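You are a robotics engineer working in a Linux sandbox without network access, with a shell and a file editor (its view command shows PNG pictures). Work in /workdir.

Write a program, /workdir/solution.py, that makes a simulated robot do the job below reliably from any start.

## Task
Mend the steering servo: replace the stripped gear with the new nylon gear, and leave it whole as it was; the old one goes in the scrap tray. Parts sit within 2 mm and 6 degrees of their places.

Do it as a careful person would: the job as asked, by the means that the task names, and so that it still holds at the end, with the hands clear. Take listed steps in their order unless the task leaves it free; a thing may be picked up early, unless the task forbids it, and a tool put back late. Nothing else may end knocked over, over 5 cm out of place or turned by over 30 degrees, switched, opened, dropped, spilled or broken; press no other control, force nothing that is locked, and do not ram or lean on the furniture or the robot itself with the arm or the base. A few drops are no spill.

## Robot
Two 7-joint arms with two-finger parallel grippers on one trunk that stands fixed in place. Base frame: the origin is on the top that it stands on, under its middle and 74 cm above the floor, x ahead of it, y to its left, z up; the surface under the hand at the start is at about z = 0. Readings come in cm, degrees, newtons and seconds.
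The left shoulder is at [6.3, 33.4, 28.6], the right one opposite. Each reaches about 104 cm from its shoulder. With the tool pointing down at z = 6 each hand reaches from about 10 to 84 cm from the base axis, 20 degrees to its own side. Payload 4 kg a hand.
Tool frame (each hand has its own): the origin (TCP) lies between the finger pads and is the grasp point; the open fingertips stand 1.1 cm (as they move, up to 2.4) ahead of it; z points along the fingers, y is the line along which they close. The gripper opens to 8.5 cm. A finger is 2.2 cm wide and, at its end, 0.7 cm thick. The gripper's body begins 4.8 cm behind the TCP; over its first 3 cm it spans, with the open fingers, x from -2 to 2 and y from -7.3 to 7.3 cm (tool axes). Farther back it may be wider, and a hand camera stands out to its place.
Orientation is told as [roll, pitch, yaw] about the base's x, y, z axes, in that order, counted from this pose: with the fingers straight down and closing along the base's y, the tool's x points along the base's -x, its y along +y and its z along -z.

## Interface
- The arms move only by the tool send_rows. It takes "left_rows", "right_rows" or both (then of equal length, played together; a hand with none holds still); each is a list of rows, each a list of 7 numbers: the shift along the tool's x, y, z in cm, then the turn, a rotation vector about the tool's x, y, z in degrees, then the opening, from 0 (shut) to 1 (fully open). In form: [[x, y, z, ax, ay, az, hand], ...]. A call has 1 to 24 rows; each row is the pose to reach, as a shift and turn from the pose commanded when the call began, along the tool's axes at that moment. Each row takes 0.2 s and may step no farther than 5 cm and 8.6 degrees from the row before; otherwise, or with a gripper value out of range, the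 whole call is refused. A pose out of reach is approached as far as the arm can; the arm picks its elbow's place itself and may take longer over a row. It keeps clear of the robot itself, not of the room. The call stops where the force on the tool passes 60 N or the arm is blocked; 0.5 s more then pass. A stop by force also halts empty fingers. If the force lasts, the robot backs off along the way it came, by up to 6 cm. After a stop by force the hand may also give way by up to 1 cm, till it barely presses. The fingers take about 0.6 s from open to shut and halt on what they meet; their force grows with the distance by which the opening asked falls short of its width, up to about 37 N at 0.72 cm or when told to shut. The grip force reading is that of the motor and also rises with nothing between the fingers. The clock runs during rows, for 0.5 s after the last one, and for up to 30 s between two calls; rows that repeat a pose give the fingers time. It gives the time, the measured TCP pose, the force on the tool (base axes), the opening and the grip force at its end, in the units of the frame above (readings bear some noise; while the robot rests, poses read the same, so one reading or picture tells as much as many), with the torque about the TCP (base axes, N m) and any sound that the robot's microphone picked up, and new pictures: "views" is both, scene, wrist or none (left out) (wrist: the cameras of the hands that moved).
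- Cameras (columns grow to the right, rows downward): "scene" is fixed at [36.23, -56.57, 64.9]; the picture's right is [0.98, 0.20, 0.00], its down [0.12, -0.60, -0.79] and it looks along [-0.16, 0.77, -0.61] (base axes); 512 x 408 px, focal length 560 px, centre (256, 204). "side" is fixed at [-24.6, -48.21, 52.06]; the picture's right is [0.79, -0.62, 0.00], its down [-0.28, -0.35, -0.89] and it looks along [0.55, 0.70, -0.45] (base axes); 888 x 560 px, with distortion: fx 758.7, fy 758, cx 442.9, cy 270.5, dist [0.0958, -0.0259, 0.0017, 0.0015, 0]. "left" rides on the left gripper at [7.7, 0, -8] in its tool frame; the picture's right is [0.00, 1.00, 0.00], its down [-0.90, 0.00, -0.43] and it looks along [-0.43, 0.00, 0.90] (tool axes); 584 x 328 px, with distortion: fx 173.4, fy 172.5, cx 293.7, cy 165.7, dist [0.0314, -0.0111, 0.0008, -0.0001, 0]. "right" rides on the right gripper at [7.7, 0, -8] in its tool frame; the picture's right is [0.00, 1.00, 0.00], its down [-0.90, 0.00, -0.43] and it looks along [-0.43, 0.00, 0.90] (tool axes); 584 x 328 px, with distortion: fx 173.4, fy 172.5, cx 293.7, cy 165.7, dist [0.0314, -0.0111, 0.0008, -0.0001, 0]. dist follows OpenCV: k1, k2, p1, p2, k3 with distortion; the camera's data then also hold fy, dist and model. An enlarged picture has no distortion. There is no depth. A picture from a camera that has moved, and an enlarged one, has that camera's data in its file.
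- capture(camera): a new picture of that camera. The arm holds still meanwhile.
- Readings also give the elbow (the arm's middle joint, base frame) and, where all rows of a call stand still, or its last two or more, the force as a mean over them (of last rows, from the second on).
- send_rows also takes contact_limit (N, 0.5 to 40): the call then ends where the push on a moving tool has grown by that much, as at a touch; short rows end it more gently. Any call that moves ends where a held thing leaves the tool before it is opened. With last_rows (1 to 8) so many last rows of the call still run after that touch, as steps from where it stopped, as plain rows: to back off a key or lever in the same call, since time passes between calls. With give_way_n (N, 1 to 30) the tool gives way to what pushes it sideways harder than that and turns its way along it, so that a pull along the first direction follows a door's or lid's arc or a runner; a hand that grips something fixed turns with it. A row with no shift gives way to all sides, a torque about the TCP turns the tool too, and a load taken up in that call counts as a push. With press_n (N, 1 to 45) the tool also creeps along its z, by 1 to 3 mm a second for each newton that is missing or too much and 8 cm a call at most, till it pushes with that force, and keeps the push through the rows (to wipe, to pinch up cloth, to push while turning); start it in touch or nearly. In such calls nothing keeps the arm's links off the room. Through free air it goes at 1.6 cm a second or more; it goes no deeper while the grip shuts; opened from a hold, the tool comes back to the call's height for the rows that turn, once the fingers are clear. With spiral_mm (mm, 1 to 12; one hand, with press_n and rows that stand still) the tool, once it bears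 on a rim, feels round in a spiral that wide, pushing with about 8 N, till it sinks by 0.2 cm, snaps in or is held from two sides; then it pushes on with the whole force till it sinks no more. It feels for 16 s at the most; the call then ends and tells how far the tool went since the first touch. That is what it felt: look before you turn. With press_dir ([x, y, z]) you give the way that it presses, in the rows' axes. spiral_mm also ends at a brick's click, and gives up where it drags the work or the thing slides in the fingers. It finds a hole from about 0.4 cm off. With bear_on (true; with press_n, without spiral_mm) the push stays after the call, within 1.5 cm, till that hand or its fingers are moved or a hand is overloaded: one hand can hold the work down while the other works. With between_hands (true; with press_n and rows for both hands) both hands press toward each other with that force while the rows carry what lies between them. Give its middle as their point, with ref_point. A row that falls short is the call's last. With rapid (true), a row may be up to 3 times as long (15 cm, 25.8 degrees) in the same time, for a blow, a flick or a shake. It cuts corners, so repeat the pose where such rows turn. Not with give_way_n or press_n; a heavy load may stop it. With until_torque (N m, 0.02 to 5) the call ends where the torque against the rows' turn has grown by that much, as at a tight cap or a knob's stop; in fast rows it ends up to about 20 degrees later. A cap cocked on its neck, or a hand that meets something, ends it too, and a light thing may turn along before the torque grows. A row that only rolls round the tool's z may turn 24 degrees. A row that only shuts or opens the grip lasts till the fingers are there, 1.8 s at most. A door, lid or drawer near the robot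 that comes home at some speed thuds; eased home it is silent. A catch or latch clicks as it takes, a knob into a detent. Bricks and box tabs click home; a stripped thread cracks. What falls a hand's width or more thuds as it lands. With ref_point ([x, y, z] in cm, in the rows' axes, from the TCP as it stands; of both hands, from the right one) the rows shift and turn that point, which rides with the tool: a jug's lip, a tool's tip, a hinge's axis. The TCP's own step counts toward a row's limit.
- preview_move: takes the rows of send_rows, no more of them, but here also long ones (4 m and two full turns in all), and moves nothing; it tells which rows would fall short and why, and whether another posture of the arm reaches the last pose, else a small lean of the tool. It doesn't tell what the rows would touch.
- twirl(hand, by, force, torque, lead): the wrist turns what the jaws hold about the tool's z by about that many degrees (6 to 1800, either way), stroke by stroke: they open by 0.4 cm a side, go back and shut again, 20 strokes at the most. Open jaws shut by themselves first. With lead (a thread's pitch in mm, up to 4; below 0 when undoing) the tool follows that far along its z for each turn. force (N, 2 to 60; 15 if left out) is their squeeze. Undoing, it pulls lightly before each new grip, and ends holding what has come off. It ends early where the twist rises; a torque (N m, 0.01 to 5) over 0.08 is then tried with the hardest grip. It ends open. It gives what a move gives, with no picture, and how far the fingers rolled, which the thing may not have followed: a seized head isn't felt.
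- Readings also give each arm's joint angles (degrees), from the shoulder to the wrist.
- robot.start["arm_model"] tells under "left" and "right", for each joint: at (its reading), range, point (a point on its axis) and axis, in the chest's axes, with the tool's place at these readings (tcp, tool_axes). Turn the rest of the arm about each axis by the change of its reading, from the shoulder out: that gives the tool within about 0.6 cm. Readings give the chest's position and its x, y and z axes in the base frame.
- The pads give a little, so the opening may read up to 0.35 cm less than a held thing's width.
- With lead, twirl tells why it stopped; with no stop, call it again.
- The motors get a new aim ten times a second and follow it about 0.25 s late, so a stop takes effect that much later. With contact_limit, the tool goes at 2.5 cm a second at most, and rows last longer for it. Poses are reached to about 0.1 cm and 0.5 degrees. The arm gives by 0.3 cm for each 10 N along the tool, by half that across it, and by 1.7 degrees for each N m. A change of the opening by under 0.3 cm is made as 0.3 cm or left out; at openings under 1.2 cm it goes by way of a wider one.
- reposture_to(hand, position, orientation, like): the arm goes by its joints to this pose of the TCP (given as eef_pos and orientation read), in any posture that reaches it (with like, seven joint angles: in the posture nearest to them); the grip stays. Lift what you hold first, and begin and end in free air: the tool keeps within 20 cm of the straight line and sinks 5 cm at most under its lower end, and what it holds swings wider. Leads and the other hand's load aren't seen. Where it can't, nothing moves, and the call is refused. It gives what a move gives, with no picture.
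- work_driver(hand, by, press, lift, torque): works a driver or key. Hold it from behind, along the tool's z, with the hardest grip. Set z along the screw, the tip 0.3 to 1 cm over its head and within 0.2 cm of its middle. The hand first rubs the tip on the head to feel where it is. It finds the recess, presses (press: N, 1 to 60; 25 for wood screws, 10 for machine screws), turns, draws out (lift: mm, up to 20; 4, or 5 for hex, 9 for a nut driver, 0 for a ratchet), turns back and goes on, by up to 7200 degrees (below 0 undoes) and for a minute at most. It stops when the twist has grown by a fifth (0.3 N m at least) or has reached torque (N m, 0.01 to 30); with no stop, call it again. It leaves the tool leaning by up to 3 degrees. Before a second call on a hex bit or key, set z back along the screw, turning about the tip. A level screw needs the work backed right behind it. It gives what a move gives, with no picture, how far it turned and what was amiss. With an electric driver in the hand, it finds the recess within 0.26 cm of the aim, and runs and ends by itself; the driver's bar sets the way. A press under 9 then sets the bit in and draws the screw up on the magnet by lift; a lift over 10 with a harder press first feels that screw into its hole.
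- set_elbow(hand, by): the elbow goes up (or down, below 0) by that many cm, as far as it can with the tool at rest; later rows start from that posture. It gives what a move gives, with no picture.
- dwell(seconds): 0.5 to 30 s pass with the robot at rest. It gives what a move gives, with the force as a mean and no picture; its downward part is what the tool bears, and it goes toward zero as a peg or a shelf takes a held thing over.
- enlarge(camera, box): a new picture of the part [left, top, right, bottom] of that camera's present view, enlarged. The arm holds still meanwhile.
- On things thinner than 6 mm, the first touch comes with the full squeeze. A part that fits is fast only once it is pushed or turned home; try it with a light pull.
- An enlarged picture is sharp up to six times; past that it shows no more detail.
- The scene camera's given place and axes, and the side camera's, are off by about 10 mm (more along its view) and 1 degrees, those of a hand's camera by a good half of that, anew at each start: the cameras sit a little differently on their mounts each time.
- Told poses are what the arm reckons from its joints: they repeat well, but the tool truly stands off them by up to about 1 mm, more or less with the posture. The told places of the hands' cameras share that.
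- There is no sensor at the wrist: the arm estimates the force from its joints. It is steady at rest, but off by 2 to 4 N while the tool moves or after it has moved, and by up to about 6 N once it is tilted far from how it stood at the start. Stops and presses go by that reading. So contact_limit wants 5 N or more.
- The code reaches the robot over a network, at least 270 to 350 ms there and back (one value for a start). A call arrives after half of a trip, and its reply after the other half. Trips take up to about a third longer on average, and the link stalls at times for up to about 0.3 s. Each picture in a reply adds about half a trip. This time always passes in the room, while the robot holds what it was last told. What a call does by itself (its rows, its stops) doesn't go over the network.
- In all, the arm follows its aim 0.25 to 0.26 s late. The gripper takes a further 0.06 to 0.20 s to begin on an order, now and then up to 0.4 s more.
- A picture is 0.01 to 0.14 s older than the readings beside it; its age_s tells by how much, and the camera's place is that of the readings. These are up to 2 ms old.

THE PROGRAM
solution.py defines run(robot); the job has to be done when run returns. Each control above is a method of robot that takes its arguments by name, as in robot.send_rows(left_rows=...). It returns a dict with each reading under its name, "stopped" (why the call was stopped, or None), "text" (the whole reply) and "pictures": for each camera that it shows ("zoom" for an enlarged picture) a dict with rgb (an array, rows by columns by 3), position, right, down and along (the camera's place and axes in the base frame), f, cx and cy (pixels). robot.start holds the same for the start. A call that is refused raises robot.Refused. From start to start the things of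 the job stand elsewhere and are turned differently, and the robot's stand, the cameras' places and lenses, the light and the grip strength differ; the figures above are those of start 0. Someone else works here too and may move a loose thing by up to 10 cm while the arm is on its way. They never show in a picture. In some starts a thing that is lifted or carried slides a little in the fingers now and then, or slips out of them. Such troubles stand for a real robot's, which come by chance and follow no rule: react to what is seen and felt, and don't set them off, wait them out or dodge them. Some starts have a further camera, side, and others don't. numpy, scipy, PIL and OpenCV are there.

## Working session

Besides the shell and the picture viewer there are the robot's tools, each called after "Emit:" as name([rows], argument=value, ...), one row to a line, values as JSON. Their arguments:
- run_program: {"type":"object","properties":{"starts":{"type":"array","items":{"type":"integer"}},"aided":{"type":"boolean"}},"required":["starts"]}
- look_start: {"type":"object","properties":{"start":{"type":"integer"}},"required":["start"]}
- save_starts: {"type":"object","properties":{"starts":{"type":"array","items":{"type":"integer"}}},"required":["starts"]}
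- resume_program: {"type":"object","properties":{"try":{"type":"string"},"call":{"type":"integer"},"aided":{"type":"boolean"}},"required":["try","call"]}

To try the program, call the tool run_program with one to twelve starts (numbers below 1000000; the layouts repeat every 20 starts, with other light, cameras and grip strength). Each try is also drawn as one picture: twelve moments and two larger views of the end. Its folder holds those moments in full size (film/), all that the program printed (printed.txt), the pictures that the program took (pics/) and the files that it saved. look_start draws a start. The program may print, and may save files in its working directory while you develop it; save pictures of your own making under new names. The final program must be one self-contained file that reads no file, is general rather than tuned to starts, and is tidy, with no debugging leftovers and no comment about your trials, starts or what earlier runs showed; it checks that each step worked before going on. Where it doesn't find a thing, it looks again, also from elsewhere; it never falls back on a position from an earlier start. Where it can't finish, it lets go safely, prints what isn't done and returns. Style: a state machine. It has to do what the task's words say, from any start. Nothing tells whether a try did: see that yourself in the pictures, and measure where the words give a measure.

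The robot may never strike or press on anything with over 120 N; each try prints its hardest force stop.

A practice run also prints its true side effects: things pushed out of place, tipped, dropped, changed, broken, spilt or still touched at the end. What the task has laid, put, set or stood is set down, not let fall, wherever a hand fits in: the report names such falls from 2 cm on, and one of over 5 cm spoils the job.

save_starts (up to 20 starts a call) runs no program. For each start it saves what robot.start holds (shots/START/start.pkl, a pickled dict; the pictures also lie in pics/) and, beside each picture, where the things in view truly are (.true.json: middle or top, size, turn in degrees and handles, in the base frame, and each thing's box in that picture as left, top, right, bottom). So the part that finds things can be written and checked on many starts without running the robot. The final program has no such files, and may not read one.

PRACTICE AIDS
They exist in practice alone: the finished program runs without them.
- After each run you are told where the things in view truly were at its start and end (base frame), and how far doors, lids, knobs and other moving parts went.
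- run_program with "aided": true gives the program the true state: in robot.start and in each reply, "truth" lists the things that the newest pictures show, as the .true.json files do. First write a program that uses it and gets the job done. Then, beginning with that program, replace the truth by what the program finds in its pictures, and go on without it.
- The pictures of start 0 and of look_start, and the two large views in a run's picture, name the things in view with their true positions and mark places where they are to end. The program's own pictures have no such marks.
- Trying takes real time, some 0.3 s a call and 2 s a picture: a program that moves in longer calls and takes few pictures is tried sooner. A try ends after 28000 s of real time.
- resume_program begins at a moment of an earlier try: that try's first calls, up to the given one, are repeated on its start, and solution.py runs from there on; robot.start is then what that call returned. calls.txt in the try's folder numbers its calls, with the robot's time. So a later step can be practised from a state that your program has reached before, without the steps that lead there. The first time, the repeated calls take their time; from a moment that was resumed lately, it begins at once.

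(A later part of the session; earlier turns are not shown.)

Emit:
run_program(starts=[144,145,146,147,148,149,150,151,152,153,154,155])

```text
start 144: the program ran to its end; ended at 430 s after 288 calls; force stops 0; side effects: none; picture: runs/031_start144/film.png
truly, at the start (base frame, cm): steering servo middle [21.1, 9.0, 4.2], turned -152.0 degrees; nylon gear middle [11.9, -18.3, 1.9], turned 42.0 degrees; gear cover middle [21.3, 9.1, 6.5], turned -152.0 degrees; blue servo horn middle [19.6, 8.2, 8.5], turned -152.0 degrees; scrap tray top [24.1, -15.0, 1.5], turned -92.0 degrees; leaflet middle [47.7, 6.7, 13.3], turned -87.0 degrees; scrap tray middle [24.1, -15.0, 2.4], turned -92.0 degrees; repair board middle [20.2, 1.2, 1.4], turned -92.0 degrees
truly, at the end (base frame, cm): steering servo middle [21.2, 9.0, 4.2], turned -151.0 degrees; nylon gear middle [21.1, 9.0, 6.3], turned -2.0 degrees; gear cover middle [21.3, 9.1, 6.5], turned -151.0 degrees; blue servo horn middle [19.7, 8.2, 8.5], turned -151.0 degrees; stripped gear middle [24.2, -15.0, 2.3], turned 180.0 degrees; scrap tray top [24.1, -14.9, 1.5], turned -92.0 degrees; repair board middle [20.2, 1.2, 1.4], turned -92.0 degrees; leaflet middle [47.7, 6.7, 13.3], turned -87.0 degrees; scrap tray middle [24.1, -14.9, 2.4], turned -92.0 degrees; teal club t-shirt middle [23.1, 55.2, 4.3], its own corners (two of the hem, then the upper outer ends) [[22.5, 67.7, 0.9], [24.7, 53.2, 0.2], [12.6, 64.9, 0.3], [29.4, 63.4, 0.1]], the middle of its top edge [20.3, 42.2, 1.1], 13% lying open
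The servo is mended.

start 145: the program ran to its end; ended at 424 s after 292 calls; force stops 0; side effects: none; picture: runs/031_start145/film.png
truly, at the start (base frame, cm): steering servo middle [32.1, 7.8, 4.2], turned -143.0 degrees; nylon gear middle [24.7, 12.2, 1.9], turned -45.0 degrees; gear cover middle [32.3, 8.0, 6.5], turned -143.0 degrees; blue servo horn middle [30.8, 6.8, 8.5], turned -143.0 degrees; scrap tray top [22.9, -4.1, 1.5], turned -66.0 degrees; leaflet middle [45.9, -8.2, 13.3], turned -133.0 degrees; scrap tray middle [22.9, -4.1, 2.4], turned -66.0 degrees; repair board middle [29.4, 9.3, 1.4], turned -137.0 degrees; teal club t-shirt middle [62.4, 43.9, 4.3], its own corners (two of the hem, then the upper outer ends) [[70.8, 53.2, 0.9], [62.2, 41.3, 0.2], [61.9, 58.2, 0.3], [72.7, 45.3, 0.1]], the middle of its top edge [51.2, 36.7, 1.1], 13% lying open
truly, at the end (base frame, cm): steering servo middle [32.1, 7.8, 4.2], turned -142.0 degrees; nylon gear middle [32.1, 7.8, 6.3], turned -22.0 degrees; gear cover middle [32.3, 7.9, 6.5], turned -142.0 degrees; blue servo horn middle [30.8, 6.8, 8.5], turned -142.0 degrees; stripped gear middle [22.9, -4.1, 2.3], turned -161.0 degrees; scrap tray top [22.9, -4.1, 1.5], turned -66.0 degrees; repair board middle [29.4, 9.3, 1.4], turned -137.0 degrees; leaflet middle [45.9, -8.2, 13.3], turned -133.0 degrees; scrap tray middle [22.9, -4.1, 2.4], turned -66.0 degrees
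The servo is mended.

start 146: the program ran to its end; ended at 455 s after 295 calls; force stops 0; side effects: none; picture: runs/031_start146/film.png
truly, at the start (base frame, cm): steering servo middle [35.4, 12.7, 4.2], turned 176.0 degrees; nylon gear middle [23.7, 8.1, 1.9], turned -51.0 degrees; gear cover middle [35.6, 12.7, 6.5], turned 176.0 degrees; blue servo horn middle [33.7, 12.8, 8.5], turned 176.0 degrees; scrap tray top [14.4, -2.4, 1.5], turned 70.0 degrees; leaflet middle [50.0, -7.8, 13.3], turned -129.0 degrees; teal club t-shirt middle [69.5, 43.9, 4.3], its own corners (two of the hem, then the upper outer ends) [[77.9, 53.2, 0.9], [69.2, 41.3, 0.2], [69.0, 58.2, 0.3], [79.7, 45.3, 0.1]], the middle of its top edge [58.3, 36.7, 1.1], 13% lying open; repair board middle [31.7, 10.0, 1.4], turned -129.0 degrees; scrap tray middle [14.4, -2.4, 2.4], turned 70.0 degrees
truly, at the end (base frame, cm): steering servo middle [35.4, 12.6, 4.2], turned 176.0 degrees; nylon gear middle [35.4, 12.6, 6.3], turned -94.0 degrees; gear cover middle [35.6, 12.6, 6.5], turned 176.0 degrees; blue servo horn middle [33.7, 12.7, 8.5], turned 176.0 degrees; stripped gear middle [14.4, -2.4, 2.3], turned 160.0 degrees; scrap tray top [14.4, -2.4, 1.5], turned 70.0 degrees; repair board middle [31.7, 10.1, 1.4], turned -129.0 degrees; leaflet middle [50.0, -7.8, 13.3], turned -129.0 degrees; scrap tray middle [14.4, -2.4, 2.4], turned 70.0 degrees
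The servo is mended.

start 147: the program ran to its end; ended at 714 s after 418 calls; force stops 0; side effects: none; picture: runs/031_start147/film.png
truly, at the start (base frame, cm): steering servo middle [32.2, 18.0, 4.2], turned -91.0 degrees; nylon gear middle [26.2, -12.3, 1.9], turned 162.0 degrees; gear cover middle [32.2, 18.2, 6.5], turned -91.0 degrees; blue servo horn middle [32.2, 16.3, 8.5], turned -91.0 degrees; scrap tray top [22.3, 4.3, 1.5], turned 66.0 degrees; teal club t-shirt middle [33.1, 55.2, 4.3], its own corners (two of the hem, then the upper outer ends) [[32.5, 67.7, 0.9], [34.7, 53.2, 0.2], [22.6, 64.9, 0.3], [39.4, 63.4, 0.1]], the middle of its top edge [30.3, 42.2, 1.1], 13% lying open; leaflet middle [54.0, 6.2, 13.3], turned -86.0 degrees; repair board middle [30.2, 6.7, 1.4], turned -88.0 degrees; scrap tray middle [22.3, 4.3, 2.4], turned 66.0 degrees
truly, at the end (base frame, cm): steering servo middle [32.3, 17.7, 4.2], turned -93.0 degrees; nylon gear middle [32.3, 17.7, 6.3], turned 117.0 degrees; gear cover middle [32.3, 17.9, 6.5], turned -93.0 degrees; blue servo horn middle [32.2, 16.0, 8.5], turned -93.0 degrees; stripped gear middle [21.4, 4.5, 2.3], turned -15.0 degrees; scrap tray top [21.4, 4.5, 1.5], turned 71.0 degrees; repair board middle [30.2, 6.7, 1.4], turned -88.0 degrees; leaflet middle [54.0, 6.2, 13.3], turned -86.0 degrees; scrap tray middle [21.4, 4.5, 2.4], turned 71.0 degrees; teal club t-shirt middle [33.1, 55.2, 4.3], its own corners (two of the hem, then the upper outer ends) [[32.5, 67.7, 0.9], [34.7, 53.2, 0.2], [22.6, 64.9, 0.3], [39.4, 63.4, 0.1]], the middle of its top edge [30.3, 42.2, 1.1], 13% lying open
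CARRY: something slipped out of the right hand
GRASP: the fingers met something on their way to the output gear
GRASP: the fingers met something on their way to the output gear
GRASP: the fingers met something on their way to the output gear
GRASP: the fingers met something on their way to the output gear
The servo is mended.

start 148: the program ran to its end; ended at 400 s after 282 calls; force stops 0; side effects: none; picture: runs/031_start148/film.png
truly, at the start (base frame, cm): steering servo middle [33.5, 20.2, 4.2], turned -138.0 degrees; nylon gear middle [19.6, 5.9, 0.9], turned -162.0 degrees; gear cover middle [33.6, 20.3, 6.5], turned -138.0 degrees; blue servo horn middle [32.2, 19.1, 8.5], turned -138.0 degrees; scrap tray top [33.0, 6.5, 1.5], turned -172.0 degrees; scrap tray middle [33.0, 6.5, 2.4], turned -172.0 degrees; repair board middle [31.4, 11.6, 1.4], turned -102.0 degrees; leaflet middle [58.4, 16.7, 13.3], turned -92.0 degrees; teal club t-shirt middle [33.1, 65.2, 4.3], its own corners (two of the hem, then the upper outer ends) [[32.4, 77.7, 0.9], [34.7, 63.2, 0.2], [22.6, 74.9, 0.3], [39.4, 73.4, 0.1]], the middle of its top edge [30.3, 52.2, 1.1], 13% lying open
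truly, at the end (base frame, cm): steering servo middle [33.5, 20.1, 4.2], turned -138.0 degrees; nylon gear middle [33.5, 20.1, 6.3], turned 69.0 degrees; gear cover middle [33.7, 20.3, 6.5], turned -138.0 degrees; blue servo horn middle [32.3, 19.0, 8.5], turned -137.0 degrees; stripped gear middle [33.1, 6.3, 2.3], turned -80.0 degrees; scrap tray top [33.0, 6.5, 1.5], turned -172.0 degrees; repair board middle [31.5, 11.6, 1.4], turned -102.0 degrees; scrap tray middle [33.0, 6.5, 2.4], turned -172.0 degrees; leaflet middle [58.4, 16.7, 13.3], turned -92.0 degrees
The servo is mended.

start 149: the program ran to its end; ended at 441 s after 305 calls; force stops 0; side effects: none; picture: runs/031_start149/film.png
truly, at the start (base frame, cm): steering servo middle [30.5, 13.6, 4.2], turned -126.0 degrees; nylon gear middle [20.1, -9.3, 1.9], turned 2.0 degrees; gear cover middle [30.6, 13.7, 6.5], turned -126.0 degrees; blue servo horn middle [29.5, 12.2, 8.5], turned -126.0 degrees; scrap tray top [13.6, 1.6, 1.1], turned 114.0 degrees; leaflet middle [53.6, 7.2, 13.3], turned -89.0 degrees; repair board middle [27.3, 6.5, 1.4], turned -100.0 degrees; teal club t-shirt middle [28.1, 60.2, 4.3], its own corners (two of the hem, then the upper outer ends) [[27.4, 72.7, 0.9], [29.7, 58.2, 0.2], [17.6, 69.9, 0.3], [34.4, 68.4, 0.1]], the middle of its top edge [25.3, 47.2, 1.1], 13% lying open; scrap tray middle [13.5, 1.6, 2.0], turned 114.0 degrees
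truly, at the end (base frame, cm): steering servo middle [30.5, 13.6, 4.2], turned -126.0 degrees; nylon gear middle [30.5, 13.6, 6.3], turned 24.0 degrees; gear cover middle [30.6, 13.8, 6.5], turned -126.0 degrees; blue servo horn middle [29.5, 12.2, 8.5], turned -126.0 degrees; stripped gear middle [11.8, 3.0, 1.7], turned -168.0 degrees; scrap tray top [13.8, 3.1, 1.1], turned 104.0 degrees; repair board middle [27.3, 6.6, 1.4], turned -100.0 degrees; leaflet middle [53.6, 7.2, 13.3], turned -89.0 degrees; scrap tray middle [13.6, 3.1, 1.9], turned 104.0 degrees; teal club t-shirt middle [28.1, 60.2, 4.3], its own corners (two of the hem, then the upper outer ends) [[27.4, 72.7, 0.9], [29.7, 58.2, 0.2], [17.6, 69.9, 0.3], [34.4, 68.4, 0.1]], the middle of its top edge [25.3, 47.2, 1.1], 13% lying open
The servo is mended.

start 150: the program ran to its end; ended at 400 s after 275 calls; force stops 0; side effects: none; picture: runs/031_start150/film.png
truly, at the start (base frame, cm): steering servo middle [40.3, 17.1, 4.2], turned -137.0 degrees; nylon gear middle [16.8, -2.7, 1.9], turned -78.0 degrees; gear cover middle [40.5, 17.2, 6.5], turned -137.0 degrees; blue servo horn middle [39.1, 15.9, 8.5], turned -137.0 degrees; scrap tray top [35.8, -0.1, 1.5], turned -34.0 degrees; leaflet middle [49.4, -10.7, 13.3], turned -134.0 degrees; scrap tray middle [35.8, -0.1, 2.4], turned -34.0 degrees; repair board middle [34.8, 7.8, 1.4], turned -134.0 degrees; teal club t-shirt middle [69.5, 43.9, 4.3], its own corners (two of the hem, then the upper outer ends) [[77.9, 53.2, 0.9], [69.2, 41.3, 0.2], [69.0, 58.2, 0.3], [79.7, 45.3, 0.1]], the middle of its top edge [58.3, 36.7, 1.1], 13% lying open
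truly, at the end (base frame, cm): steering servo middle [40.4, 17.1, 4.2], turned -137.0 degrees; nylon gear middle [40.3, 17.0, 6.3], turned -107.0 degrees; gear cover middle [40.5, 17.2, 6.5], turned -137.0 degrees; blue servo horn middle [39.1, 15.9, 8.5], turned -137.0 degrees; stripped gear middle [35.9, 0.0, 2.3], turned -120.0 degrees; scrap tray top [35.8, -0.1, 1.5], turned -34.0 degrees; repair board middle [34.8, 7.8, 1.4], turned -134.0 degrees; scrap tray middle [35.8, -0.1, 2.4], turned -34.0 degrees; leaflet middle [49.4, -10.7, 13.3], turned -134.0 degrees
The servo is mended.

start 151: the program ran to its end; ended at 417 s after 287 calls; force stops 0; side effects: none; picture: runs/031_start151/film.png
truly, at the start (base frame, cm): steering servo middle [35.3, 10.5, 4.2], turned -126.0 degrees; nylon gear middle [44.6, 8.3, 1.9], turned -176.0 degrees; gear cover middle [35.4, 10.7, 6.5], turned -126.0 degrees; blue servo horn middle [34.3, 9.1, 8.5], turned -126.0 degrees; scrap tray top [27.2, -5.1, 1.5], turned 39.0 degrees; leaflet middle [49.6, -11.3, 13.3], turned -136.0 degrees; scrap tray middle [27.2, -5.1, 2.4], turned 39.0 degrees; teal club t-shirt middle [69.5, 43.9, 4.3], its own corners (two of the hem, then the upper outer ends) [[77.9, 53.2, 0.9], [69.2, 41.3, 0.2], [69.0, 58.2, 0.3], [79.7, 45.3, 0.1]], the middle of its top edge [58.3, 36.7, 1.1], 13% lying open; repair board middle [33.9, 9.1, 1.4], turned -128.0 degrees
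truly, at the end (base frame, cm): steering servo middle [35.3, 10.4, 4.2], turned -126.0 degrees; nylon gear middle [35.3, 10.4, 6.3], turned 113.0 degrees; gear cover middle [35.4, 10.5, 6.5], turned -126.0 degrees; blue servo horn middle [34.3, 9.0, 8.5], turned -126.0 degrees; stripped gear middle [27.3, -5.1, 2.3], turned -75.0 degrees; scrap tray top [27.3, -5.0, 1.5], turned 39.0 degrees; repair board middle [33.9, 9.1, 1.4], turned -128.0 degrees; scrap tray middle [27.3, -5.0, 2.4], turned 39.0 degrees; leaflet middle [49.6, -11.3, 13.3], turned -136.0 degrees
The servo is mended.

start 152: the program ran to its end; ended at 418 s after 285 calls; force stops 0; side effects: none; picture: runs/031_start152/film.png
truly, at the start (base frame, cm): steering servo middle [34.3, 14.0, 4.2], turned -136.0 degrees; nylon gear middle [21.4, 7.0, 1.9], turned 140.0 degrees; gear cover middle [34.4, 14.1, 6.5], turned -136.0 degrees; blue servo horn middle [33.1, 12.8, 8.5], turned -136.0 degrees; scrap tray top [28.0, -3.4, 1.5], turned 89.0 degrees; leaflet middle [51.6, -9.1, 13.3], turned -138.0 degrees; scrap tray middle [28.0, -3.4, 2.4], turned 89.0 degrees; repair board middle [32.8, 9.1, 1.4], turned -124.0 degrees
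truly, at the end (base frame, cm): steering servo middle [34.3, 13.9, 4.2], turned -136.0 degrees; nylon gear middle [34.3, 13.9, 6.3], turned -166.0 degrees; gear cover middle [34.5, 14.1, 6.5], turned -136.0 degrees; blue servo horn middle [33.1, 12.8, 8.5], turned -136.0 degrees; stripped gear middle [28.0, -3.4, 2.3], turned 180.0 degrees; scrap tray top [28.0, -3.3, 1.5], turned 89.0 degrees; repair board middle [32.8, 9.1, 1.4], turned -124.0 degrees; scrap tray middle [28.0, -3.3, 2.4], turned 89.0 degrees; leaflet middle [51.6, -9.1, 13.3], turned -138.0 degrees
The servo is mended.

start 153: the program ran to its end; ended at 481 s after 323 calls; force stops 0; side effects: none; picture: runs/031_start153/film.png
truly, at the start (base frame, cm): steering servo middle [26.6, 8.5, 4.2], turned -85.0 degrees; nylon gear middle [15.6, -5.9, 0.8], turned -14.0 degrees; gear cover middle [26.6, 8.7, 6.5], turned -85.0 degrees; blue servo horn middle [26.8, 6.8, 8.5], turned -85.0 degrees; scrap tray top [17.1, -15.9, 1.2], turned -116.0 degrees; leaflet middle [51.8, -2.0, 13.3], turned -89.0 degrees; teal club t-shirt middle [28.1, 50.2, 4.3], its own corners (two of the hem, then the upper outer ends) [[27.4, 62.7, 0.9], [29.7, 48.2, 0.2], [17.6, 59.9, 0.3], [34.4, 58.4, 0.1]], the middle of its top edge [25.3, 37.2, 1.1], 13% lying open; repair board middle [25.8, -1.9, 1.4], turned -80.0 degrees; scrap tray middle [17.0, -15.9, 2.1], turned -116.0 degrees
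truly, at the end (base frame, cm): steering servo middle [26.7, 8.4, 4.2], turned -85.0 degrees; nylon gear middle [26.7, 8.4, 6.3], turned 65.0 degrees; gear cover middle [26.6, 8.6, 6.5], turned -85.0 degrees; blue servo horn middle [26.8, 6.8, 8.5], turned -85.0 degrees; stripped gear middle [13.4, -17.9, 1.6], turned 177.0 degrees; scrap tray top [15.6, -17.4, 1.1], turned -102.0 degrees; repair board middle [25.8, -1.9, 1.4], turned -80.0 degrees; leaflet middle [51.8, -2.0, 13.3], turned -89.0 degrees; scrap tray middle [15.5, -17.4, 2.0], turned -102.0 degrees; teal club t-shirt middle [28.1, 50.2, 4.3], its own corners (two of the hem, then the upper outer ends) [[27.4, 62.7, 0.9], [29.7, 48.2, 0.2], [17.6, 59.9, 0.3], [34.4, 58.4, 0.1]], the middle of its top edge [25.3, 37.2, 1.1], 13% lying open
RELEASE: the stripped gear is not where it was
The servo is mended.

start 154: the program ran to its end; ended at 421 s after 275 calls; force stops 0; side effects: none; picture: runs/031_start154/film.png
truly, at the start (base frame, cm): steering servo middle [29.3, 2.9, 4.2], turned -129.0 degrees; nylon gear middle [11.8, 3.9, 0.8], turned 175.0 degrees; gear cover middle [29.4, 3.0, 6.5], turned -129.0 degrees; blue servo horn middle [28.2, 1.6, 8.5], turned -129.0 degrees; scrap tray top [24.4, -11.9, 1.5], turned -52.0 degrees; leaflet middle [46.1, -13.6, 13.3], turned -135.0 degrees; scrap tray middle [24.4, -11.9, 2.4], turned -52.0 degrees; teal club t-shirt middle [62.4, 36.8, 4.3], its own corners (two of the hem, then the upper outer ends) [[70.8, 46.1, 0.9], [62.2, 34.3, 0.2], [61.9, 51.2, 0.3], [72.7, 38.2, 0.1]], the middle of its top edge [51.2, 29.7, 1.1], 13% lying open; repair board middle [28.9, 0.7, 1.4], turned -137.0 degrees
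truly, at the end (base frame, cm): steering servo middle [29.3, 2.9, 4.2], turned -129.0 degrees; nylon gear middle [29.3, 2.9, 6.3], turned 111.0 degrees; gear cover middle [29.4, 3.1, 6.5], turned -129.0 degrees; blue servo horn middle [28.2, 1.6, 8.5], turned -129.0 degrees; stripped gear middle [24.5, -11.9, 2.3], turned -141.0 degrees; scrap tray top [24.4, -11.9, 1.5], turned -52.0 degrees; repair board middle [28.9, 0.8, 1.4], turned -137.0 degrees; leaflet middle [46.1, -13.6, 13.3], turned -135.0 degrees; scrap tray middle [24.4, -11.9, 2.4], turned -52.0 degrees
The servo is mended.

start 155: the program ran to its end; ended at 571 s after 348 calls; force stops 0; side effects: none; picture: runs/031_start155/film.png
truly, at the start (base frame, cm): steering servo middle [41.0, 11.2, 4.2], turned -129.0 degrees; nylon gear middle [22.3, 12.2, 0.8], turned -149.0 degrees; gear cover middle [41.1, 11.4, 6.5], turned -129.0 degrees; blue servo horn middle [39.9, 9.9, 8.5], turned -129.0 degrees; scrap tray top [29.8, -5.9, 1.5], turned -153.0 degrees; leaflet middle [51.9, -8.2, 13.3], turned -134.0 degrees; scrap tray middle [29.8, -5.9, 2.4], turned -153.0 degrees; repair board middle [35.4, 7.3, 1.4], turned -132.0 degrees; teal club t-shirt middle [69.5, 43.9, 4.3], its own corners (two of the hem, then the upper outer ends) [[77.9, 53.2, 0.9], [69.2, 41.3, 0.2], [69.0, 58.2, 0.3], [79.7, 45.3, 0.1]], the middle of its top edge [58.3, 36.7, 1.1], 13% lying open
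truly, at the end (base frame, cm): steering servo middle [40.9, 11.2, 4.2], turned -128.0 degrees; nylon gear middle [40.9, 11.1, 6.3], turned 111.0 degrees; gear cover middle [41.0, 11.3, 6.5], turned -128.0 degrees; blue servo horn middle [39.9, 9.9, 8.5], turned -128.0 degrees; stripped gear middle [29.8, -5.9, 2.3], turned -44.0 degrees; scrap tray top [29.8, -5.8, 1.5], turned -153.0 degrees; repair board middle [35.4, 7.3, 1.4], turned -132.0 degrees; leaflet middle [51.9, -8.2, 13.3], turned -134.0 degrees; scrap tray middle [29.8, -5.8, 2.4], turned -153.0 degrees
VERIFY: the gear cover stopped 0.4 cm short of its seat
VERIFY: the gear cover stopped 0.3 cm short of its seat
The servo is mended.
```

```bash
cd /workdir && ls && wc -l src/*.py && cat build.sh && cat src/00_head.py src/10_geometry.py
```

```text
build.sh
dev
pics
runs
shots
solution.py
src
start0
   17 src/00_head.py
  151 src/10_geometry.py
   95 src/20_shapes.py
  198 src/25_models.py
  361 src/30_vision.py
  201 src/40_hand.py
  364 src/50_bench.py
  525 src/60_machine.py
 1912 total
#!/bin/bash
cd /workdir
if [ "$1" = final ]; then cat src/*.py > solution.py
elif [ "$1" = drop ]; then cat src/*.py dev/debug.py dev/drop.py > solution.py; [ -n "$2" ] && echo "_ONLY = [$2]" >> solution.py
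else cat src/*.py dev/debug.py > solution.py; fi
python -c "import ast;ast.parse(open('/workdir/solution.py').read())" && wc -l solution.py
"""Mend the steering servo: swap its stripped gear for the nylon one and close it again.

Every thing is found by fitting the edges of its model to pictures from a hand camera.
A state machine then moves one part at a time, and looks after each move to see that
the part is where it should be.  Lengths are in cm, angles in degrees, forces in N.
"""

from copy import copy
from dataclasses import dataclass
from enum import Enum, auto
from itertools import product

import cv2
import numpy as np
from scipy.optimize import least_squares, linprog
from scipy.spatial.transform import Rotation

# ---------------------------------------------------------------------------
# Geometry
# ---------------------------------------------------------------------------

UP = np.array([0.0, 0.0, 1.0])
POINTING_DOWN = np.diag([-1.0, 1.0, -1.0])


def vec(*values):
    return np.array(values, float)


def norm(v):
    return np.linalg.norm(v, axis=-1)


def unit(v):
    return v / np.maximum(norm(v), 1e-9)[..., None]


def wrap(angle, period=360.0):
    return (angle + period / 2) % period - period / 2


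def heading(angle):
    a = np.radians(angle)
    return np.stack([np.cos(a), np.sin(a), 0.0 * a], -1)


def bearing(v):
    return np.degrees(np.arctan2(v[1], v[0]))


def turn(rotation_vector):
    return Rotation.from_rotvec(rotation_vector, degrees=True).as_matrix()


def turn_vector(matrix):
    return Rotation.from_matrix(matrix).as_rotvec(degrees=True)


def least_turn(start, end):
    """The rotation vector that takes one direction to the other."""
    hinge = np.cross(start, end)
    angle = np.degrees(np.arctan2(norm(hinge), start @ end))
    return (unit(hinge) if norm(hinge) > 1e-8 else vec(1, 0, 0)) * angle


def at_height(point, z):
    return vec(point[0], point[1], z)


class Pose:
    """A rigid placement.  Its rotation is a yaw about z followed by a lean."""

    def __init__(self, pos=(0, 0, 0), rot=None):
        self.pos = np.array(pos, float)
        self.rot = np.eye(3) if rot is None else rot

    @classmethod
    def of(cls, pos, yaw=0.0, lean=(0, 0, 0)):
        return cls(pos, turn(lean) @ turn(yaw * UP))

    def __matmul__(self, other):
        return Pose(self.out(other.pos), self.rot @ other.rot)

    def inverse(self):
        return Pose(-self.pos @ self.rot, self.rot.T)

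    def out(self, points):
        return np.asarray(points, float) @ self.rot.T + self.pos

    def into(self, points):
        return (np.asarray(points, float) - self.pos) @ self.rot

    def shifted(self, shift):
        return Pose(self.pos + shift, self.rot)

    def spun(self, angle):
        return Pose(self.pos, self.rot @ turn(angle * UP))

    def swung(self, rotation_vector, pivot):
        rot = turn(rotation_vector)
        return Pose(pivot + rot @ (self.pos - pivot), rot @ self.rot)

    def angle_to(self, other):
        return norm(turn_vector(self.rot.T @ other.rot))

    @property
    def axis(self):
        return self.rot[:, 2]

    @property
    def tilt(self):
        return np.degrees(np.arccos(np.clip(self.axis[2], -1, 1)))

    @property
    def lean(self):
        return least_turn(UP, self.axis)

    @property
    def yaw(self):
        return bearing((turn(-self.lean) @ self.rot)[:, 0])

    @property
    def upright(self):
        return Pose.of(self.pos, self.yaw)


class Block:
    """An upright box, or with one half width a cylinder, in some frame."""

    def __init__(self, half, low, high, centre=(0, 0)):
        self.round = np.isscalar(half)
        self.half = vec(*np.broadcast_to(half, 2), (high - low) / 2)
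        self.centre = vec(*centre, (high + low) / 2)

    def shifted(self, shift):
        block = Block(self.half[0] if self.round else self.half[:2], -self.half[2], self.half[2])
        block.centre = self.centre + shift
        return block

    def corners(self):
        """Points along the rims of the bottom and of the top."""
        rim = heading(np.arange(0, 360, 15 if self.round else 45))
        rim = rim if self.round else np.round(rim)
        return self.centre + self.half * np.vstack([rim - UP, rim + UP])

    def distance(self, points):
        q = np.abs(points - self.centre)
        if self.round:
            q = np.stack([norm(q[..., :2]), q[..., 2]], -1) - self.half[1:]
        else:
            q = q - self.half
        return norm(np.maximum(q, 0)) + np.minimum(q.max(-1), 0)

    def hides(self, points, eye):
        """Which of the lines from the points to the eye pass through the block."""
        start, way = points - self.centre, eye - points
        way = np.where(np.abs(way) < 1e-9, 1e-9, way)
        a, b = (-self.half - start) / way, (self.half - start) / way
        enter = np.maximum(np.minimum(a, b).max(-1), 0)
        leave = np.minimum(np.maximum(a, b).min(-1), 1)
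        hit = enter < leave
        if self.round:
            s, w = start[:, :2], way[:, :2]
            nearest = np.minimum(np.maximum(-(s * w).sum(-1) / (w * w).sum(-1), enter), leave)
            hit &= norm(s + nearest[:, None] * w) < self.half[0]
        return hit
```

```bash
cd /workdir && cat src/20_shapes.py src/25_models.py
```

```text
class Shape:
    """The edges of a part as sample points, and the blocks that make up its body.

    A sample has a point, a direction, the normals of the two faces that meet there,
    a radius if the edge is rounded and shows only as a silhouette, and the least
    cosine between a face's normal and the line of sight at which it shows.
    """

    def __init__(self, *blocks):
        self.blocks = list(blocks)
        self.samples = np.zeros((0, 14))

    def plus(self, other=None, shift=(0, 0, 0)):
        """A copy, to which another shape may be joined."""
        other = other or Shape()
        shape = Shape(*self.blocks, *(block.shifted(shift) for block in other.blocks))
        shape.samples = np.vstack([self.samples, other.samples + np.pad(shift, (0, 11))])
        return shape

    def edge(self, points, direction, face_a, face_b, radius=0.0, least=0.02):
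        columns = np.broadcast_arrays(points, direction, face_a, face_b)
        rows = np.hstack([*columns, np.full((len(points), 2), (radius, least))])
        self.samples = np.vstack([self.samples, rows])
        return self

    def ring(self, radius, z, centre=(0, 0), facing=1, count=48):
        out = heading((np.arange(count) + 0.5) * 360 / count)
        return self.edge(vec(*centre, z) + radius * out, np.cross(UP, out), facing * UP, out)

    def line(self, start, end, face_a, face_b, radius=0.0, step=0.25):
        start, end = vec(*start), vec(*end)
        count = max(1, int(norm(end - start) / step + 0.5))
        share = (np.arange(count) + 0.5) / count
        return self.edge(start + share[:, None] * (end - start), unit(end - start),
                         face_a, face_b, radius)

    def rod(self, radius, low, high, centre=(0, 0), step=0.1):
        for side in (1, -1):
            ends = [(*centre, low), (*centre, high)][::side]
            self.line(*ends, np.zeros(3), np.zeros(3), radius, step)
        return self

    def teeth(self, count, root, tip, z, facing=1, widths=(0.25, 0.25), phase=0.0, centre=(0, 0)):
        """The outline of a toothed face; from behind, only the tips of the teeth show."""
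        land, gap = widths[0] / 2, widths[1] / 2
        share = vec(gap - 0.5, -land, land, 0.5 - gap, 0.5 + gap)
        angles = (np.arange(count)[:, None] + share) * 360 / count + phase
        corners = heading(angles) * vec(root, tip, tip, root, root)[:, None] + vec(*centre, z)
        for k in range(4):
            along = unit(corners[:, k + 1] - corners[:, k])
            flank, least = (np.cross(along, UP), 0.02) if k == 1 else (facing * UP, 0.25)
            self.edge((corners[:, k] + corners[:, k + 1]) / 2, along, facing * UP, flank, 0.0, least)
        return self

    def ridges(self, count, radius, low, high):
        """The stripes that a ring of teeth shows from the side."""
        out = heading(np.arange(count) * 360 / count)
        for z in np.linspace(low, high, 4)[1:-1]:
            self.edge(radius * out + z * UP, UP, out, out, 0.0, 0.8)
        return self

    def box(self, half, low, high, radius, centre=(0, 0), step=0.25, foot=True):
        """A box whose top and upright edges are rounded."""
        middle = vec(*centre, 0)
        reach = vec(*half, 0) - radius * vec(1, 1, 0)
        for angle in range(0, 360, 90):
            out, along = heading(angle), heading(angle + 90.0)
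            start, end = middle + reach * (out - along), middle + reach * (out + along)
            top, rim = (high - radius) * UP, low * UP + radius * out
            self.line(start + top, end + top, UP, out, radius, step)
            if foot:
                self.line(start + rim, end + rim, -UP, out, 0.0, step)
                self.line(end + low * UP, end + top, out, along, radius, step)
        return self

    def seen(self, pose, view, cover=()):
        """The visible samples: their points and directions in the part's frame."""
        point, direction, face_a, face_b = (self.samples[:, k:k + 3] for k in (0, 3, 6, 9))
        radius, least = self.samples[:, 12:].T
        eye = pose.into(view.pose.pos)
        ray = unit(eye - point)
        front_a, front_b = (ray * face_a).sum(1) > least, (ray * face_b).sum(1) > least
        rod = norm(face_a) == 0
        shows = np.where(radius > 0, (front_a != front_b) | rod, front_a | front_b)
        across = unit(np.cross(direction, ray))
        side = np.where((across * (face_a + face_b)).sum(1) < 0, -1.0, 1.0)
        point = point + (radius * side)[:, None] * across
        index = np.flatnonzero(shows)
        point, direction, ray = point[index], direction[index], ray[index]
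        keep = view.clear(pose.out(point), cover)
        for block in self.blocks:
            keep &= ~block.hides(point + 0.06 * ray, eye)
        return point[keep], direction[keep], index[keep]




# ---------------------------------------------------------------------------
# The things of the job.  Each model has its origin at its foot, with z up.
# ---------------------------------------------------------------------------

BOARD_TOP = 1.1
BOARD_HALF = vec(22.0, 9.5)
BOARD_COLOUR = (99, 130, 158)
PIN_SPACING = 1.7
DECK = 4.4
BRASS_GEAR = vec(-PIN_SPACING, 0, DECK + 0.2)
PEG_SHOULDER = 0.5
PEG_ENTRY = 1.0
TRAY_FLOOR = 0.4
TRAY_RIM = vec(4.11, 3.36, 0)


@dataclass
class Model:
    plain: Shape        # the edges that look the same however a round thing is spun
    outline: Shape      # these and smooth stand-ins for the teeth, for the coarse search
    detail: Shape       # all edges
    colour: tuple
    period: float = 360.0       # the spin after which it looks the same
    tilts: tuple = (0,)         # the tilts at which it can be set down

    def __post_init__(self):
        self.blocks = self.plain.blocks
        self.corners = np.vstack([block.corners() for block in self.blocks])
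        self.core = np.vstack([(3 * block.corners() + block.centre) / 4 for block in self.blocks])
        self.hull = np.vstack([self.corners, self.detail.samples[:, :3]])
        self.radius = norm(self.corners[:, :2]).max()
        self.height = self.corners[:, 2].max()
        self.middle = self.height / 2 * UP
        self.round = self.period < 90

    def bottom(self, pose):
        return pose.out(self.hull)[:, 2].min()

    def lying(self, rot, place):
        """The pose in which the thing, so turned, lies with its middle over the place."""
        pose = Pose(place - rot @ self.middle, rot)
        return pose.shifted((place[2] - self.bottom(pose)) * UP)

    def footprint(self, pose):
        """An upright frame under the thing's middle, and how far it extends along its axes."""
        frame = Pose.of(at_height(pose.out(self.middle), self.bottom(pose)), bearing(pose.rot[:, 0]))
        return frame, np.abs(frame.into(pose.out(self.corners))[:, :2]).max(0)


@dataclass
class Grip:
    height: float       # the place on the thing's axis
    width: float
    depth: float        # how far the fingertips reach past that place
    spin: float = 0.0   # of the line along which the fingers close, from the thing's y
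    floor: float = 0.2  # how far the fingertips stay above the thing's lowest point


@dataclass
class Handling:
    seat: np.ndarray    # its foot's place in the servo
    entry: float        # how far above that it comes free
    grip: Grip
    spare: Grip = None  # for when it lies so that the usual grip is not to be had
    pitch: float = 360.0    # it fits its seat at spins this far apart
    alike: float = 360.0    # and is as it was at spins this far apart
    snaps: bool = False


def wheel(shape, low, high, centre=(0, 0), phase=0.0):
    for z, facing in ((high, 1), (low, -1)):
        shape.teeth(36, 1.15, 1.258, z, facing, (0.27, 0.18), phase, centre)
    return shape


def pinion(shape, z, centre=(0, 0), phase=0.0):
    return shape.teeth(12, 0.388, 0.494, z, 1, (0.28, 0.23), phase, centre)


def gear_model(colour):
    low, high, top = 0.467, 0.943, 1.6
    plain = Shape(Block(0.33, 0.02, low), Block(1.14, low, high), Block(0.4, high, top))
    plain.ridges(72, 1.25, low, high).ring(0.165, top, count=20)
    plain.ring(0.35, 0, facing=-1, count=20).ring(0.165, 0, facing=-1, count=20)
    outline = plain.plus().ring(1.2, high).ring(1.22, low, facing=-1).ring(0.44, top, count=20)
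    detail = pinion(wheel(plain.plus(), low, high), top, phase=-2.5)
    return Model(plain, outline, detail, colour, 30.0, (0, 34, 66, 138, 180))


def output_gear_model():
    low, high, collar, top = 1.03, 1.53, 2.32, 3.25
    plain = Shape(Block(0.33, 0.02, top - 0.02), Block(1.14, low, high), Block(0.45, high, collar))
    plain.ridges(72, 1.25, low, high).rod(0.35, 0.1, 0.9).rod(0.467, 1.65, 2.25).rod(0.379, 2.5, 3.1)
    plain.ring(0.35, 0, facing=-1, count=24).ring(0.17, 0, facing=-1, count=16)
    plain.ring(0.379, top - 0.097, count=24).ring(0.292, top, count=20)
    outline = plain.plus().ring(1.2, high).ring(1.22, low, facing=-1)
    detail = wheel(plain.plus(), low, high)
    return Model(plain, outline, detail, (170, 165, 160), 10.0, (0, 57, 115, 180))


def horn_model():
    low, top = 0.835, 1.25
    plain = Shape(Block(0.6, 0.02, low), Block(1.27, low, top))
    plain.ring(1.293, top).ring(1.293, low, facing=-1)
    plain.ring(0.64, 0, facing=-1, count=24).ring(0.39, 0, facing=-1, count=20)
    detail = plain.plus()
    for angle in range(0, 360, 45):
        detail.ring(0.115, top, 0.954 * heading(angle)[:2], count=8)
    return Model(plain, plain, detail, (48, 81, 148), 45.0, (0, 50, 78, 180))


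def cover_model():
    top = 2.47
    shape = Shape(Block((3.92, 1.66), 0.02, top - 0.06))
    shape.box((4.01, 1.752), 0.07, top, 0.16).ring(0.52, top, (1.9, 0), count=24)
    hollow = vec(3.72, 1.46, 0)
    for angle in range(0, 360, 90):
        out, along = heading(angle), heading(angle + 90.0)
        shape.line(hollow * (out - along), hollow * (out + along), -UP, -UP)
    return Model(shape, shape, shape, (168, 55, 52), 360.0, (0, 90, 180))


def servo_model():
    plate, clamp, brass = 1.0, 2.145, BRASS_GEAR[:2]
    plain = Shape(Block((5.7, 3.5), 0, plate - 0.05), Block((3.95, 1.7), 0, 4.1, (-0.2, 0)),
                  Block((3.7, 1.5), 0, DECK, (-0.2, 0)), Block(1.14, DECK, 4.72, brass),
                  Block(0.42, DECK, 5.3, brass), Block((3.15, 2.6), 0, clamp - 0.05))
    plain.box((5.8, 3.6), 0, plate, 0.15, foot=False)
    for side in (1, -1):
        plain.box((3.215, 0.43), plate, clamp, 0.05, (0, 2.215 * side), foot=False)
        plain.line((1.71 + 0.59 * side, -3.5, plate), (1.71, -2.7, plate), UP, UP, step=0.12)
        for end in (1, -1):
            plain.ring(0.31, 2.28, (2.4 * end, 2.2 * side), count=12)
    outline = plain.plus().ring(1.2, 4.736, brass)
    teeth = pinion(wheel(Shape(), DECK, 4.736, brass, 3.8), 5.325, brass, 11.4)
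    teeth.teeth(9, 0.222, 0.32, 4.83, 1, (0.28, 0.23), 14.9, (-3.268, 0))
    teeth.samples = teeth.samples[::3]
    return Model(plain, outline, plain.plus(teeth), (70, 70, 70))


def peg_model():
    shape = Shape(Block(0.98, 0, PEG_SHOULDER - 0.02), Block(0.13, 0, PEG_SHOULDER + PEG_ENTRY))
    shape.ring(1.02, PEG_SHOULDER).ring(1.05, 0, facing=-1).rod(0.145, 0.7, 1.3)
    return Model(shape, shape, shape, (202, 164, 116), 0.0)


def tray_model():
    top = 2.6
    shape = Shape(Block((3.7, 2.95), 0.1, TRAY_FLOOR - 0.05))
    for angle in range(0, 360, 90):
        out, along = heading(angle), heading(angle + 90.0)
        middle, reach = TRAY_RIM * out, (TRAY_RIM - 0.5) * along
        wall = np.abs(0.12 * out + (TRAY_RIM - 0.15) * along)
        shape.blocks.append(Block(wall[:2], 1.2, top - 0.1, middle[:2]))
        for inset, z, face, radius in ((0.0, top - 0.16, UP, 0.16), (0.19, 0.2, -UP, 0.2)):
            centre = middle - inset * out + z * UP
            shape.line(centre - reach, centre + reach, face, out - 0.13 * UP, radius)
    return Model(shape, shape, shape, (236, 200, 53), 180.0)


class Thing:
    """Something on the bench, with what it sits on and where; without a place it is lost."""

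    def __init__(self, name, model, handling=None):
        self.name, self.model, self.handling = name, model, handling
        self.home = handling and Pose(handling.seat)
        self.host = self.place = self.last_seen = None

    @property
    def pose(self):
        if self.host is None or self.place is None:
            return self.place
        return self.host.pose and self.host.pose @ self.place

    @property
    def middle(self):
        return self.pose.out(self.model.middle)

    def clear_opening(self, width):
        """The opening at which the fingers are clear of the thing, if they grip it at that width."""
        return min(max(width, self.handling.grip.width) + JAW_PLAY, FULL_OPENING)

    def steadied(self, pose):
        """The pose, spun back by whole teeth toward the last one if the part lies face down."""
        if not self.pose or pose.tilt < 45:
            return pose
        spin = (self.pose.inverse() @ pose).yaw
        return pose.spun(wrap(spin, self.handling.pitch) - spin)

    def lose(self):
        self.last_seen = self.middle if self.pose else self.last_seen
        self.host = self.place = None

    def put(self, pose, host=None):
        self.host = host
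        self.place = host.pose.inverse() @ pose if host else pose
```

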